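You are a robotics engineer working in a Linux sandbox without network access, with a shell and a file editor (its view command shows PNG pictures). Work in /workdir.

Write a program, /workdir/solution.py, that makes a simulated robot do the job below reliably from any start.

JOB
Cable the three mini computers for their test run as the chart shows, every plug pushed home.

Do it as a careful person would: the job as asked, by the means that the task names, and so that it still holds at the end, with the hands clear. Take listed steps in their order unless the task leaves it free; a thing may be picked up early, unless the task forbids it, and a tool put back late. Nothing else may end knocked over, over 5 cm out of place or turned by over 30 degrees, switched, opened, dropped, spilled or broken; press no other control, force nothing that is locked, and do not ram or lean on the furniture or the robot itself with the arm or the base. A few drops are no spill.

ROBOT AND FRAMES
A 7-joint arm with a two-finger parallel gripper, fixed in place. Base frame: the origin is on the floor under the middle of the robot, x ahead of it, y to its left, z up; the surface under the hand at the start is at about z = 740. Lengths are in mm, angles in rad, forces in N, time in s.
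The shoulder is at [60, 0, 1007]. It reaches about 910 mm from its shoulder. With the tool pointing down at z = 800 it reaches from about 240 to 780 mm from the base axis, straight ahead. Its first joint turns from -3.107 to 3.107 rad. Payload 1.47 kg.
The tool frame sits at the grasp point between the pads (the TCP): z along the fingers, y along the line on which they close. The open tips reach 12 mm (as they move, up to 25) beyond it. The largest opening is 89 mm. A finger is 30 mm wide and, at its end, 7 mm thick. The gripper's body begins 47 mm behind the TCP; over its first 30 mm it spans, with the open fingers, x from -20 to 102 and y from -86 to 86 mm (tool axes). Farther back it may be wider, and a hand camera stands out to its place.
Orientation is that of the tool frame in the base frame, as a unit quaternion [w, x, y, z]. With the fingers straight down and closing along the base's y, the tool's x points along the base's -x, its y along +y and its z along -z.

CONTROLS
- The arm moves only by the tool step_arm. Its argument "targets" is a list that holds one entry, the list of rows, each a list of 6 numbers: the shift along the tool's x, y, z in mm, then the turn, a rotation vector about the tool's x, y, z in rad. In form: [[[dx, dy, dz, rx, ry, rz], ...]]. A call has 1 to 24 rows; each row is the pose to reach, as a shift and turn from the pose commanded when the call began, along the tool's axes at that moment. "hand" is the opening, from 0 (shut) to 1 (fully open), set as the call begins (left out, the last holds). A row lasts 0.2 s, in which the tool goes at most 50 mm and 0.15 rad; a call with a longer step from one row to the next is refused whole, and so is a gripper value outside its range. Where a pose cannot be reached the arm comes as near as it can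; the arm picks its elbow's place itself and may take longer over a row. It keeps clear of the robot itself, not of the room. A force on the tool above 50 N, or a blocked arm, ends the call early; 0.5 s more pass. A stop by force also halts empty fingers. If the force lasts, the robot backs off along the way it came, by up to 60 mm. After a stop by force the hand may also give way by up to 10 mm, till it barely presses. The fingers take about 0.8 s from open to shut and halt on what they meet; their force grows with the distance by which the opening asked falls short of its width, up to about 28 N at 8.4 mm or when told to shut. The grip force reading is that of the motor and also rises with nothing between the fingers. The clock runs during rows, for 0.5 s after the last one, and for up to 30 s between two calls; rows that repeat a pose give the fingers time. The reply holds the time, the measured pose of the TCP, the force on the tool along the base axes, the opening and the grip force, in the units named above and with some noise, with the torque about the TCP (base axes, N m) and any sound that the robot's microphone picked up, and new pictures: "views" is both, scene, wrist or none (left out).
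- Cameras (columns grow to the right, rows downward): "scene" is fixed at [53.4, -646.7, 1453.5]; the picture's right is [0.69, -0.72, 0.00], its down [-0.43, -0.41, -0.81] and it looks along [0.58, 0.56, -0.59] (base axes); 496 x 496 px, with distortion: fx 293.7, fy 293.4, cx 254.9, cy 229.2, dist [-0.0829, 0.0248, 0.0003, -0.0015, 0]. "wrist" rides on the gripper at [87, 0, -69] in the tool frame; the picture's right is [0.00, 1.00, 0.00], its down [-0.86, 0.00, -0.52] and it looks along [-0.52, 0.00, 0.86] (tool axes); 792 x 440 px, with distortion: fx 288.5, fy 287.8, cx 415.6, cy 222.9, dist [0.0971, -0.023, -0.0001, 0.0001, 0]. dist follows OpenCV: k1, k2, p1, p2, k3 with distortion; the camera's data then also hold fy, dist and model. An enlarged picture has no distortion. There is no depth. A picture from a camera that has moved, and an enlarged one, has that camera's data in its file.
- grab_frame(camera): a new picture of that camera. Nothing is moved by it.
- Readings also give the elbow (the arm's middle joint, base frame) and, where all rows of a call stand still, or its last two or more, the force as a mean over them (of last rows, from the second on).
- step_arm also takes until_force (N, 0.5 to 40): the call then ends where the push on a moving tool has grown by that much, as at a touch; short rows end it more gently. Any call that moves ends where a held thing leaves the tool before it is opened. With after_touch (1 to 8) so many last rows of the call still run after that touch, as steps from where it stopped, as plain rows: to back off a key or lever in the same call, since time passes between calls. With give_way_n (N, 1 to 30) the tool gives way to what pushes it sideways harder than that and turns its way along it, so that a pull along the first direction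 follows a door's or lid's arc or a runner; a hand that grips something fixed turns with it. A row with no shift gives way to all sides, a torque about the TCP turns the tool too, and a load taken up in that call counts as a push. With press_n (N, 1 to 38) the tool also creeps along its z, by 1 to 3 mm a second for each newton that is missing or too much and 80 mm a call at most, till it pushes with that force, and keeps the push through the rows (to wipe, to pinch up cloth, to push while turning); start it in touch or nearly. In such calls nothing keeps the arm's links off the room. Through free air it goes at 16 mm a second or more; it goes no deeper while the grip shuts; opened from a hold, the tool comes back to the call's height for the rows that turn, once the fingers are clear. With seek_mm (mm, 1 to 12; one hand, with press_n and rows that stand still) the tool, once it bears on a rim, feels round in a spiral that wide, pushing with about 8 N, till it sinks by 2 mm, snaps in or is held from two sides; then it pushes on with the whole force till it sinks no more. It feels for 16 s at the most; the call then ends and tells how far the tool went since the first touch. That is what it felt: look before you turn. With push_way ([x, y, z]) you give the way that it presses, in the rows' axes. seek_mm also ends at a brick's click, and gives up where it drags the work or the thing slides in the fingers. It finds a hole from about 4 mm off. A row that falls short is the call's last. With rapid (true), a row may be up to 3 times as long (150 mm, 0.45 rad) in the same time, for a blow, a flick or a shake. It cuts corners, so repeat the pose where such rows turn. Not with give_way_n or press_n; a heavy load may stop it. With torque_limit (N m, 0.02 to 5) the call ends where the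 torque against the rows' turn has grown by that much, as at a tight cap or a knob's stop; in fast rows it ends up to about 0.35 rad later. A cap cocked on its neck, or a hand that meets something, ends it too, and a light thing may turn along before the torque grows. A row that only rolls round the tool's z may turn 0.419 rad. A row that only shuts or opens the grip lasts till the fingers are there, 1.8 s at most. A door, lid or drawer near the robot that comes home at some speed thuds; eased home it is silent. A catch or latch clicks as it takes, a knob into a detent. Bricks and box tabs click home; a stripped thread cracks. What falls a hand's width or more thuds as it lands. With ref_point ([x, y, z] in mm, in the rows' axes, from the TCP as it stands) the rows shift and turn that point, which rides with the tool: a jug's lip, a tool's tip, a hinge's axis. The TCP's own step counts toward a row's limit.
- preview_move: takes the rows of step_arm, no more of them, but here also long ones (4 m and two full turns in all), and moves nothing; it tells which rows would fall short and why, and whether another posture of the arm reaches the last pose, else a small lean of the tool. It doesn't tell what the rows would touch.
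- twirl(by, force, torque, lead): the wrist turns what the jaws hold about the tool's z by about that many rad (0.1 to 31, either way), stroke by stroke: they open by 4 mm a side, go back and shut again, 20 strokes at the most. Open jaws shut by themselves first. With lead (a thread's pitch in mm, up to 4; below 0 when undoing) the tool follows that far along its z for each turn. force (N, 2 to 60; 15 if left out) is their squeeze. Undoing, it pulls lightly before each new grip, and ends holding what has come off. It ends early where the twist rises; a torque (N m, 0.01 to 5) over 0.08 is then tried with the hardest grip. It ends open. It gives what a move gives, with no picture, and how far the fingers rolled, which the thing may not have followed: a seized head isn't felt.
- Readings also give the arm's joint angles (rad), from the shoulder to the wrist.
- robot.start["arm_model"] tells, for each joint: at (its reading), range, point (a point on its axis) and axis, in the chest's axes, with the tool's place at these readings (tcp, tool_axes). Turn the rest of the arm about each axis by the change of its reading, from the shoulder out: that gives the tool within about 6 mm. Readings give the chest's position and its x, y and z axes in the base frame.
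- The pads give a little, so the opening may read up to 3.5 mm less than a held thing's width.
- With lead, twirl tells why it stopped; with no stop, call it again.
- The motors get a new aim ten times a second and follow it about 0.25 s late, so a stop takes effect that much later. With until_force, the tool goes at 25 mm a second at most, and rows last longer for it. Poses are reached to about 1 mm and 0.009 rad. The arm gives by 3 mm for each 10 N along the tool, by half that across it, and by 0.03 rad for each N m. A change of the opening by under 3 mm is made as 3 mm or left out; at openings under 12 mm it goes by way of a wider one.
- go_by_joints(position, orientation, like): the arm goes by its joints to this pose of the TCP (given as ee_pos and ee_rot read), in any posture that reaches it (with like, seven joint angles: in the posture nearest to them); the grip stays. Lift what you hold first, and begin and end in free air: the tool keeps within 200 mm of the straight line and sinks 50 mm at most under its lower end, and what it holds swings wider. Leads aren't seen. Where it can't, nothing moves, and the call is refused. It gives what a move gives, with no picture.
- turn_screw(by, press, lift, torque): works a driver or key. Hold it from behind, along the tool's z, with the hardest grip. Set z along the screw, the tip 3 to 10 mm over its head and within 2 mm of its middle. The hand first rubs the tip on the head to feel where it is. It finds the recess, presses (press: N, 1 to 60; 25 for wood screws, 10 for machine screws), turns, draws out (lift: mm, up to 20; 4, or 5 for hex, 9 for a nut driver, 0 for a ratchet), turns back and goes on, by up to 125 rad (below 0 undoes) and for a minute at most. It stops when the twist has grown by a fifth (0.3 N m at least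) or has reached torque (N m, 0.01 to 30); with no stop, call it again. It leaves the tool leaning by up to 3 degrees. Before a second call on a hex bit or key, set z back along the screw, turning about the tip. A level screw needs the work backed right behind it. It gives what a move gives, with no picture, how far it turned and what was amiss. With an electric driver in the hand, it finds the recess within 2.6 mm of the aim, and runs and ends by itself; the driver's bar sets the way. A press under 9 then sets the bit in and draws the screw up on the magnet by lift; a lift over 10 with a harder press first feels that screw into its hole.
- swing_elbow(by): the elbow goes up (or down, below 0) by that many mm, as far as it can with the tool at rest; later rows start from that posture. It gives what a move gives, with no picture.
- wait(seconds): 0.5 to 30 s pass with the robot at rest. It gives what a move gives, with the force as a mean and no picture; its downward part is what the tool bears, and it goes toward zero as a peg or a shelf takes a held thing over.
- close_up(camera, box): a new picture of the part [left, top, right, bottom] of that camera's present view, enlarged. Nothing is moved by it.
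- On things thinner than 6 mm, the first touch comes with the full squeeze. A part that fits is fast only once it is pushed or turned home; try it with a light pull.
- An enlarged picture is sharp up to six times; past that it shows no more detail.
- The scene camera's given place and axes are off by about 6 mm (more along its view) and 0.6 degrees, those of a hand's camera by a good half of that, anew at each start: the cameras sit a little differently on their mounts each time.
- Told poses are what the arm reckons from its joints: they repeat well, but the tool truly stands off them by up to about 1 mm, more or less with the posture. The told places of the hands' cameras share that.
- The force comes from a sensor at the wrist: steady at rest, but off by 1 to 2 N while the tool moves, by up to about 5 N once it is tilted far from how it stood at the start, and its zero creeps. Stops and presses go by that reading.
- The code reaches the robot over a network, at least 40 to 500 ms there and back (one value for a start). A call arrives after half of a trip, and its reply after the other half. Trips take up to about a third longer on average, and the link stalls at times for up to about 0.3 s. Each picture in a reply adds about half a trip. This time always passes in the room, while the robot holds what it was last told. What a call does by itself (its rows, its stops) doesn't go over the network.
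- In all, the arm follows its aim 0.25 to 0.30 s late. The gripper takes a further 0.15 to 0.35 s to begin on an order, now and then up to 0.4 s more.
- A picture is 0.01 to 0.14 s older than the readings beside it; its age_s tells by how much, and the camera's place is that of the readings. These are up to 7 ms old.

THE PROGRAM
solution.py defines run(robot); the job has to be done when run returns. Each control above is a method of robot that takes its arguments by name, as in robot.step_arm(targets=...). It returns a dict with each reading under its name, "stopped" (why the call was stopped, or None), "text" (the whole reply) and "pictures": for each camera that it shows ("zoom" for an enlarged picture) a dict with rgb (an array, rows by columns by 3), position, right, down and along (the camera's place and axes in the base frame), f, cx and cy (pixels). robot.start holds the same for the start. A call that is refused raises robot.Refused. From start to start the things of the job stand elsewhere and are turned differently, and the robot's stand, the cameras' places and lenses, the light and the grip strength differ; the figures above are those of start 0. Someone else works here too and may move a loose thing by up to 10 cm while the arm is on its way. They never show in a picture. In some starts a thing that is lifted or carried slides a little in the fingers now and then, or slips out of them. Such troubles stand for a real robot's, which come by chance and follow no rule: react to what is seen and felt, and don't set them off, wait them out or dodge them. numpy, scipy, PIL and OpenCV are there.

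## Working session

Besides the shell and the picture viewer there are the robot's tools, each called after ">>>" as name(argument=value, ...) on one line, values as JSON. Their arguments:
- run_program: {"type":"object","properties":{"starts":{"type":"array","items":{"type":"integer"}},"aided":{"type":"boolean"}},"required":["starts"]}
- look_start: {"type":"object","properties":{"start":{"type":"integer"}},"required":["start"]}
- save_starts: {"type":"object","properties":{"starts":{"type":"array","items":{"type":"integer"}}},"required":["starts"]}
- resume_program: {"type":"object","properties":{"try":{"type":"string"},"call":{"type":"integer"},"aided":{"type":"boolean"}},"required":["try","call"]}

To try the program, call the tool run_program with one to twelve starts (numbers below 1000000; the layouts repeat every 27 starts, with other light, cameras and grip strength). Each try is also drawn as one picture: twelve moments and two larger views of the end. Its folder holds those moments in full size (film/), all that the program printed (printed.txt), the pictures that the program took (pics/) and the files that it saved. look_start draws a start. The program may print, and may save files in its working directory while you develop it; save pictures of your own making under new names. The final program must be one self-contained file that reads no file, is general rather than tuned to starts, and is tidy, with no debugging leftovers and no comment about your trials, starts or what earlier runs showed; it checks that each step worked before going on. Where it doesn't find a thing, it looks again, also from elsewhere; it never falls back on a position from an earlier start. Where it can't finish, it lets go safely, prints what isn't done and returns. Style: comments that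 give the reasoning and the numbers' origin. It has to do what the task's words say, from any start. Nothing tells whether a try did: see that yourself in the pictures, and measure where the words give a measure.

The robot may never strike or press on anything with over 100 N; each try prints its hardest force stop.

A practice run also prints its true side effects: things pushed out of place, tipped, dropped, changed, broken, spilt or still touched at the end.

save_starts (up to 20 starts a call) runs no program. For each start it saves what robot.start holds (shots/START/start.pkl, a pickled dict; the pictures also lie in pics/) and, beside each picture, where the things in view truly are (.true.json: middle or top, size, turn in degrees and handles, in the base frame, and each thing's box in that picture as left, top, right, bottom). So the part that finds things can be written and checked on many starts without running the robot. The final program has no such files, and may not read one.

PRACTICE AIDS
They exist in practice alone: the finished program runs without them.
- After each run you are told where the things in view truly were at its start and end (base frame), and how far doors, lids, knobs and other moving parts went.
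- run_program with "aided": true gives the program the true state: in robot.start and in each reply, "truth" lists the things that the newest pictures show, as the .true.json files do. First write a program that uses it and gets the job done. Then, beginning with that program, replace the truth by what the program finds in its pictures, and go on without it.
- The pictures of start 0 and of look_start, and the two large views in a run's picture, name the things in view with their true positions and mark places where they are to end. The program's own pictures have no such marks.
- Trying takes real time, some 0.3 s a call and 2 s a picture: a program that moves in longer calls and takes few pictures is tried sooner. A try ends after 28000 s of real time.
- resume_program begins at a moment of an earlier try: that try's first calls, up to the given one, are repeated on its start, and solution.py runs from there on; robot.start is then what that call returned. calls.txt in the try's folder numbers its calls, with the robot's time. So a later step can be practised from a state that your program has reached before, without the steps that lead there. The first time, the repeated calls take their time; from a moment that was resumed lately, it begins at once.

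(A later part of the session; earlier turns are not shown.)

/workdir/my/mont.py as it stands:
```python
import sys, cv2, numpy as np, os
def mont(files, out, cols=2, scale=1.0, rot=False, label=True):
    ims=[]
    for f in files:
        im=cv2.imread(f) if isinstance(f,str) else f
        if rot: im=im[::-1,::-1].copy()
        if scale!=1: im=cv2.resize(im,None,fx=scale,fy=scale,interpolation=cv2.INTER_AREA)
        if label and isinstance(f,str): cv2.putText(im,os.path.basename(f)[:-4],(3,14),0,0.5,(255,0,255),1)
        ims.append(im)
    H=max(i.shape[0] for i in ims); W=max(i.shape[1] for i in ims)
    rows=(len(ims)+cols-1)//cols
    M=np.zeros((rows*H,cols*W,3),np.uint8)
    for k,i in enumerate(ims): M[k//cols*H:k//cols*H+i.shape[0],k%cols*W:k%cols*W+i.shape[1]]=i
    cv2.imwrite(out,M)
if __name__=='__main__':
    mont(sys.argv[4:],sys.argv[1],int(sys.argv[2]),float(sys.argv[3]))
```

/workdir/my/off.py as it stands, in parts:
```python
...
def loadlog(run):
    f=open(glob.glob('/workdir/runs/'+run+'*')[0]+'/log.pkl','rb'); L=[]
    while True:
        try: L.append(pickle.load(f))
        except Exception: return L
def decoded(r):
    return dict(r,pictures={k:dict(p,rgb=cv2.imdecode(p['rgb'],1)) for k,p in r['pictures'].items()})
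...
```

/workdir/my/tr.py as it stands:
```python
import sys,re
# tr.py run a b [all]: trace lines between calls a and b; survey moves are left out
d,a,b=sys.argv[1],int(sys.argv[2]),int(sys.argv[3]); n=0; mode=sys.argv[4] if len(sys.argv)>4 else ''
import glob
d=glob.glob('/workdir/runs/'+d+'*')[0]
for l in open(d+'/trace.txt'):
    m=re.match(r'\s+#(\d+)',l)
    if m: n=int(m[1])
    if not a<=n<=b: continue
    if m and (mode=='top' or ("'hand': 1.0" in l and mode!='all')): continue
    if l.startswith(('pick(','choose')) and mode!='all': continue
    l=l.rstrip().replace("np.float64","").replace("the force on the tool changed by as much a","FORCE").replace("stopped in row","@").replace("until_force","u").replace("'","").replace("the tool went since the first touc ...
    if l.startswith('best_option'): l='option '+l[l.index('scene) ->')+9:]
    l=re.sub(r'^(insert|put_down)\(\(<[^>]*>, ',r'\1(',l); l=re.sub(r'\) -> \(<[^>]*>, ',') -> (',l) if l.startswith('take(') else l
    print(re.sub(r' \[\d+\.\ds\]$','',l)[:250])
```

```bash
cd /workdir/my; python3 - <<'E'
from off import *
L=loadlog('008')
for n in list(range(3,48))+list(range(182,200,1))+list(range(213,228))+list(range(240,247))+list(range(253,270)):
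    name,kw,r=L[n]
    if name=='go_by_joints' or kw.get('hand')==1 or n in(45,253): print(n,name[:2],np.array(r['ee_pos']).round(),np.array(r['joint angles']).round(1),np.array(r['elbow']).round(), np.round(kw['like'],1) if 'like' in kw else '')
E
```

```text
3 go [ 380.   80. 1000.] [ 0.2 -0.5  0.1  2.4  0.   1.2 -2.9] [ -35.  -10. 1289.] [ 0.1 -0.5  0.1  2.4  0.1  1.2 -2.9]
4 st [ 379.    0. 1001.] [ 0.2 -1.1 -0.2  3.  -0.4  0.7 -2.9] [-169.  -62. 1187.] 
5 st [598. 107. 898.] [ 0.4  0.1 -0.2  2.3 -0.3  0.2 -2.7] [ 144.   22. 1292.] 
6 st [634. 142. 912.] [ 0.5  0.4 -0.2  1.8 -0.2  0.8 -2. ] [ 196.   63. 1264.] 
7 st [661. 106. 922.] [ 0.2  0.5 -0.   1.5  0.   1.2 -3. ] [ 246.   34. 1237.] 
8 st [624.  53. 902.] [-1.1  0.6  1.2  2.1 -0.3  0.6 -3.1] [ 180. -145. 1238.] 
9 st [624. 159. 902.] [-0.2  0.5  0.7  1.7 -0.9  1.2 -2.1] [ 240.    5. 1244.] 
10 st [614. 272. 879.] [-0.   1.   0.8  1.  -0.5  1.6 -2.5] [ 323.   37. 1142.] 
11 st [408. 212. 879.] [-0.8  0.2  1.3  2.2 -0.1  1.1 -2.5] [ 155.  -20. 1288.] 
12 st [409.  66. 880.] [-0.6 -0.1  0.8  2.3  0.1  1.1 -3.1] [  89.   24. 1302.] 
13 st [615. 126. 879.] [-0.3  0.7  0.7  1.4 -0.3  1.4 -2.7] [ 286.  -26. 1198.] 
14 st [614. -20. 880.] [-0.5  0.7  0.6  1.5 -0.4  1.4 -3. ] [ 262.  -73. 1213.] 
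15 st [409. -85. 879.] [-2.   0.3  1.8  2.3 -0.3  1.2 -3. ] [  81.  -85. 1291.] 
17 st [380. -85. 999.] [-2.2  0.6  2.2  2.2 -0.4  1.6 -2.8] [  18. -142. 1265.] 
18 go [ 380.  -80. 1000.] [-0.2 -0.5 -0.1  2.4 -0.   1.2  2.9] [ -34.   11. 1289.] [-0.1 -0.5 -0.1  2.4 -0.1  1.2  2.9]
19 st [ 598. -223.  898.] [-0.2  0.2 -0.2  2.1  0.7  0.4  2.2] [ 172.  -35. 1281.] 
20 st [ 634. -260.  912.] [-0.4  0.5 -0.2  1.5  0.4  1.   1.7] [ 233.  -78. 1236.] 
21 st [ 661. -224.  923.] [-0.1  0.7 -0.4  1.3  0.2  1.2  2.7] [ 276.  -41. 1208.] 
22 st [ 624. -277.  901.] [-0.5  0.6 -0.2  1.4  0.7  1.2  2.2] [ 244. -103. 1217.] 
23 st [ 625. -171.  901.] [ 0.7  0.4 -0.9  2.1 -0.   0.5  3. ] [ 205.   60. 1260.] 
24 st [ 653. -448.  933.] [-0.5  0.9 -0.4  1.   0.6  1.1  2.2] [ 277. -139. 1156.] 
25 st [ 409. -508.  880.] [-0.5  0.8 -0.7  1.2  0.3  1.4  2.1] [ 260. -142. 1175.] 
26 st [ 409. -364.  879.] [-0.1  0.4 -0.7  1.8  0.1  1.1  2.3] [ 214.  -52. 1257.] 
27 st [ 615. -304.  878.] [-0.2  1.  -0.5  0.9  0.3  1.6  2.5] [ 315.  -79. 1140.] 
28 st [ 614. -158.  880.] [ 0.1  0.7 -0.5  1.4  0.3  1.4  2.7] [ 286.   -0. 1200.] 
29 st [ 410. -220.  880.] [ 0.2  0.1 -0.7  2.2 -0.   1.1  2.6] [ 140.  -18. 1293.] 
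30 st [575.  33. 880.] [ 0.4  0.5 -0.5  1.7  0.2  1.3  3.1] [ 229.   54. 1246.] 
31 st [449.  99. 878.] [ 1.4  0.2 -1.2  2.2  0.3  1.2  3.1] [ 121.   75. 1288.] 
32 st [498. 278. 878.] [ 1.2  0.6 -0.9  1.7  0.5  1.4  3. ] [ 163.  174. 1225.] 
33 st [624. 212. 879.] [ 0.8  0.9 -0.8  1.1  0.6  1.6  3. ] [ 265.  154. 1158.] 
35 st [380. 151. 999.] [ 2.2  0.6 -2.   2.1  0.5  1.6  2.9] [  15.  148. 1262.] 
36 go [ 380.   80. 1000.] [ 0.2 -0.5  0.1  2.4  0.   1.2 -2.9] [ -34.  -11. 1289.] [ 0.1 -0.5  0.1  2.4  0.1  1.2 -2.9]
37 st [563. 157. 845.] [ 0.2  0.3  0.1  2.  -0.1  0.8 -3. ] [ 201.   34. 1267.] 
45 st [635. 199. 844.] [ 0.2  0.6  0.1  1.6 -0.1  1.  -2.8] [ 259.   55. 1221.] 
182 st [657. -91. 875.] [-0.7  0.6  0.7  1.7 -0.5  0.9 -3. ] [ 228. -106. 1229.] 
183 st [ 672. -252.  891.] [-0.7  1.   0.7  0.9 -0.5  1.5 -3.1] [ 283. -145. 1140.] 
184 st [ 632. -443.  917.] [-1.   0.9  0.7  1.  -0.6  1.2 -3.1] [ 221. -208. 1147.] 
185 st [ 478. -370.  879.] [-1.2  0.7  0.8  1.4 -0.5  1.4 -3. ] [ 165. -197. 1204.] 
186 st [ 542. -191.  880.] [-1.1  0.6  0.9  1.7 -0.5  1.4 -2.9] [ 191. -156. 1224.] 
187 st [ 671. -286.  889.] [-0.7  1.1  0.8  0.7 -0.7  1.6 -3.1] [ 295. -154. 1107.] 
188 st [612. -14. 881.] [-0.7  0.8  1.   1.5 -0.6  1.5 -2.8] [ 264. -116. 1190.] 
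189 st [ 486. -113.  878.] [-1.3  0.5  1.2  2.  -0.5  1.3 -2.9] [ 144. -138. 1257.] 
190 st [ 534. -376.  880.] [-1.1  0.9  0.8  1.1 -0.6  1.6 -3. ] [ 211. -209. 1155.] 
192 st [ 380. -149. 1000.] [-2.4  0.4  2.1  2.1 -0.3  1.5 -2.8] [  16.  -99. 1284.] 
193 go [ 380.  -80. 1000.] [-0.2 -0.5 -0.1  2.4 -0.   1.2  2.9] [ -35.   11. 1289.] [-0.1 -0.5 -0.1  2.4 -0.1  1.2  2.9]
194 st [ 599. -190.  845.] [-0.2  0.5 -0.1  1.8  0.1  0.9  3. ] [ 234.  -46. 1244.] 
214 st [ 656. -384.  874.] [-0.6  1.2 -0.   0.4  0.   1.5  2.6] [ 306. -157. 1065.] 
215 st [ 528. -203.  879.] [-0.3  0.4 -0.1  1.7 -0.1  1.2  2.8] [ 215.  -53. 1256.] 
216 st [ 403. -144.  879.] [-0.3 -0.  -0.1  2.3 -0.1  1.1  2.8] [ 101.  -16. 1301.] 
217 st [458.  18. 879.] [-1.7 -0.8  1.6  2.1  0.7  1.4  2.6] [ 146.  200. 1211.] 
218 st [578. -40. 879.] [-2.3 -0.9  1.8  1.6  0.8  1.5  2.6] [ 259.  146. 1173.] 
219 st [ 520. -120.  846.] [-2.1 -0.8  1.7  2.1  0.9  1.1  2.2] [ 220.  154. 1206.] 
240 st [ 663. -174.  874.] [-2.7 -1.1  1.9  1.3  0.9  1.5  2.4] [ 323.   59. 1134.] 
241 st [ 577. -138.  879.] [-2.5 -1.   1.8  1.5  0.8  1.5  2.4] [ 292.  106. 1160.] 
242 st [527.  28. 879.] [-2.  -0.9  1.7  1.9  0.8  1.5  2.6] [ 201.  194. 1184.] 
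243 st [401. -32. 879.] [-1.6 -0.9  1.4  2.3  0.7  1.4  2.4] [ 124.  211. 1207.] 
244 st [ 456. -194.  879.] [-2.3 -0.8  1.7  2.   0.6  1.3  2.2] [ 242.  118. 1211.] 
245 st [553. -59. 844.] [-2.2 -0.6  1.9  2.1  0.7  1.   1.5] [ 204.  126. 1235.] 
253 st [636. 127. 844.] [-2.1 -1.   1.9  1.6  0.9  1.2  2.8] [ 223.  198. 1158.] 
263 st [661. 126. 874.] [-2.2 -1.   1.9  1.4  0.9  1.4  2.9] [ 248.  181. 1150.] 
264 st [ 541. -178.  879.] [-2.5 -0.9  1.8  1.7  0.7  1.5  2.3] [ 283.   96. 1179.] 
265 st [ 675. -233.  890.] [-3.  -1.1  2.   0.9  0.9  1.6  2.5] [ 337.  -13. 1116.] 
266 st [ 656. -306.  896.] [-3.1 -1.3  1.6  1.   1.3  1.7  2.2] [ 347.  -30. 1081.] 
267 st [ 487. -336.  879.] [-2.8 -1.4  1.5  1.5  1.1  1.7  1.9] [ 348.   34. 1074.] 
268 st [ 599. -312.  845.] [-2.8 -1.4  1.6  1.4  1.4  1.6  2.3] [ 350.   32. 1067.] 
```

```bash
cd /workdir/runs/008_start0; python3 /workdir/my/mont.py /workdir/my/a.png 3 0.85 top_033.png top_056.png top_106.png top_132.png top_160.png top_336.png
```

```text
(no output)
```

View /workdir/my/a.png

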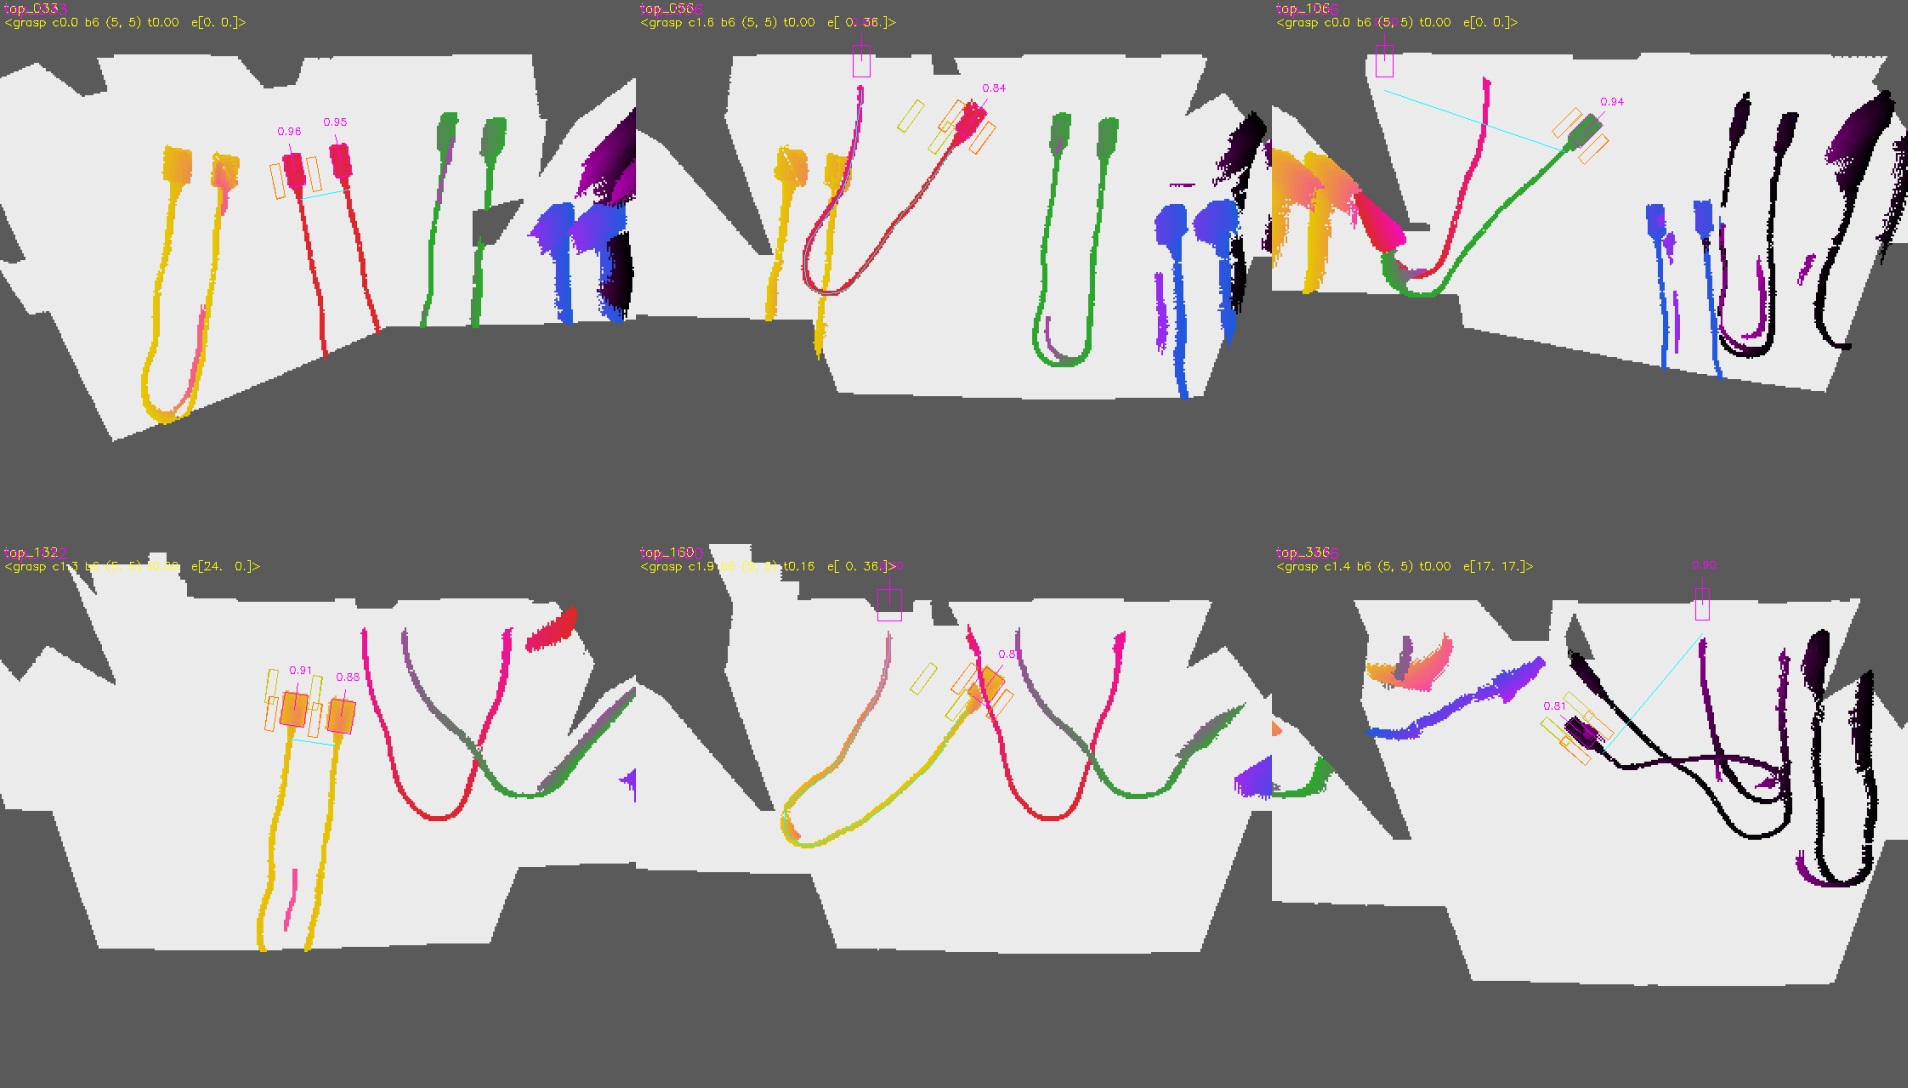

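```bash
cd /workdir/runs/008_start0; python3 /workdir/my/mont.py /workdir/my/a.png 3 0.8 top_186.png top_267.png top_285.png top_696.png top_744.png top_861.png; python3 /workdir/my/tr.py 008 664 770 top | cut -c1-220; cd /workdir/my; python3 - <<'E'
from off import *
from mont import mont
L=loadlog('008')
ims=[]
for n in (47,147,177,202,295,258):
    im=decoded(L[n][2])['pictures']['wrist']['rgb'][...,::-1]
    ims.append(cv2.resize(im[120:330,330:500][::-1,::-1],None,fx=3,fy=3,interpolation=cv2.INTER_CUBIC))
mont(ims,'b.png',3)
E
```

```text
take(<black [ 548.6 -200.3  746. ] y50 p0 r-22 s0.96 >, <grasp c1.5 b6 (5, 5) t0.00  e[ 0. 36.]>) -> None
take_stock(4 views, (6), -200.31) -> (scene, (Lead(<black [ 547.9 -200.4  746. ] y50 p-0 r-16 s0.91 > <black [ 665.8 -312.7  786.9] y0 p0 r0 s0.90 HUB A> n2)))
option  (2.60, <black [ 547.9 -200.4  746. ] y50 p-0 r-16 s0.91 >, RED 12V, 1, <grasp c1.4 b6 (5, 5) t0.16  e[-12.   0.]>, True)
take(<black [ 547.9 -200.3  746. ] y50 p0 r-20 s0.94 >, <grasp c1.4 b6 (5, 5) t0.16  e[-12.   0.]>) -> ([-5.8  0.  24.4], 0.17)
push_home([1. 0. 0.], 4.61) -> True
insert([-5.8  0.  24.4], 0.17), RED 12V) -> True
take_stock(4 views, (6), -268.30) -> (scene, (Lead(<black [ 605.6 -209.5  746. ] y41 p0 r1 s0.83 > <black [ 664.3 -391.   779.8] y-4 p-1 r0 s0.87 > n79), Lead(<black [ 617.8 -412.8  748.2] y-2 p-3 r-1 s0.42 > <black [ 62
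option  (5.90, <black [ 605.6 -209.5  746. ] y41 p0 r1 s0.83 >, GREEN 12V, 1, <grasp c2.4 b6 (5, 5) t0.00  e[-50.   0.]>, True)
take(<black [ 605.5 -209.6  746. ] y41 p0 r1 s0.84 >, <grasp c2.4 b6 (5, 5) t0.00  e[-50.   0.]>) -> ([-6.6 -0.  19.7], -0.01)
push_home([1. 0. 0.], 3.03) -> True
insert([-6.6 -0.  19.7], -0.01), GREEN 12V) -> True
take_stock(4 views, (6), -391.00) -> (scene, (Lead(<black [ 624.6 -415.3  746. ] y1 p0 r-4 s0.95 > <black [ 626.1 -457.1  746. ] y2 p0 r-2 s0.94 > n2)))
take_stock(8 views, (6), -391.00) -> (scene, (Lead(<black [ 624.5 -415.2  746. ] y2 p0 r-4 s0.92 > <black [ 625.8 -456.9  746. ] y2 p0 r-1 s0.91 > n2)))
take_stock(12 views, (6), -391.00) -> (scene, (Lead(<black [ 665.7 -126.8  787. ] y0 p0 r0 s0.90 GREEN 12V> <black [ 657.9 -383.8  786. ] y-1 p3 r-4 s0.50 > n78), Lead(<black [ 624.6 -415.4  746. ] y1 p0 r-3 s0.97 > <bla
option  (1.55, <black [ 657.9 -383.8  786. ] y-1 p3 r-4 s0.50 >, HUB B, 1, <grasp c1.4 b6 (5, 5) t0.00  e[-24.   0.]>, True)
take_stock(4 views, (6), -383.78) -> (scene, (Lead(<black [ 624.3 -415.4  746. ] y2 p0 r-5 s0.95 > <black [ 625.5 -457.4  746. ] y0 p0 r-4 s0.95 > n2)))
take_stock(8 views, (6), -383.78) -> (scene, (Lead(<black [ 624.4 -415.4  746. ] y2 p0 r-4 s0.96 > <black [ 625.6 -457.3  746. ] y1 p0 r-5 s0.97 > n2)))
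take_stock(12 views, (6), -383.78) -> (scene, (Lead(<black [ 623.8 -415.1  748. ] y1 p-3 r-4 s0.97 > <black [ 624.9 -456.8  747.8] y0 p-1 r-5 s0.98 > n2)))
take_stock(12 views, (2, 3, 4, 5, 6)) -> (scene, (Lead(<black [ 624.4 -415.1  746. ] y2 p-0 r-1 s0.78 > <black [ 625.4 -456.9  746. ] y2 p0 r1 s0.85 > n79)))
survey_all() -> None
take_stock(4 views, (6), -383.78) -> (scene, (Lead(<black [ 665.7 -126.8  787. ] y0 p0 r0 s0.90 GREEN 12V> <black [ 661.4 -378.7  798.2] y-2 p0 r-6 s0.83 > n2), Lead(<black [ 655.6 -383.4  786.3] y-3 p0 r-3 s0.39 > <blac
option  (0.96, <black [ 661.4 -378.7  798.2] y-2 p0 r-6 s0.83 >, HUB B, 1, <grasp c0.8 b6 (5, 5) t0.00  e[0. 0.]>, True)
take(<black [ 661.4 -378.7  798.2] y-2 p0 r-6 s0.83 >, <grasp c0.8 b6 (5, 5) t0.00  e[0. 0.]>) -> None
take_stock(4 views, (6), -378.74) -> (scene, (Lead(<black [ 624.4 -415.4  746. ] y2 p0 r-4 s0.92 > <black [ 625.4 -456.9  746. ] y1 p0 r-1 s0.93 > n2)))
```

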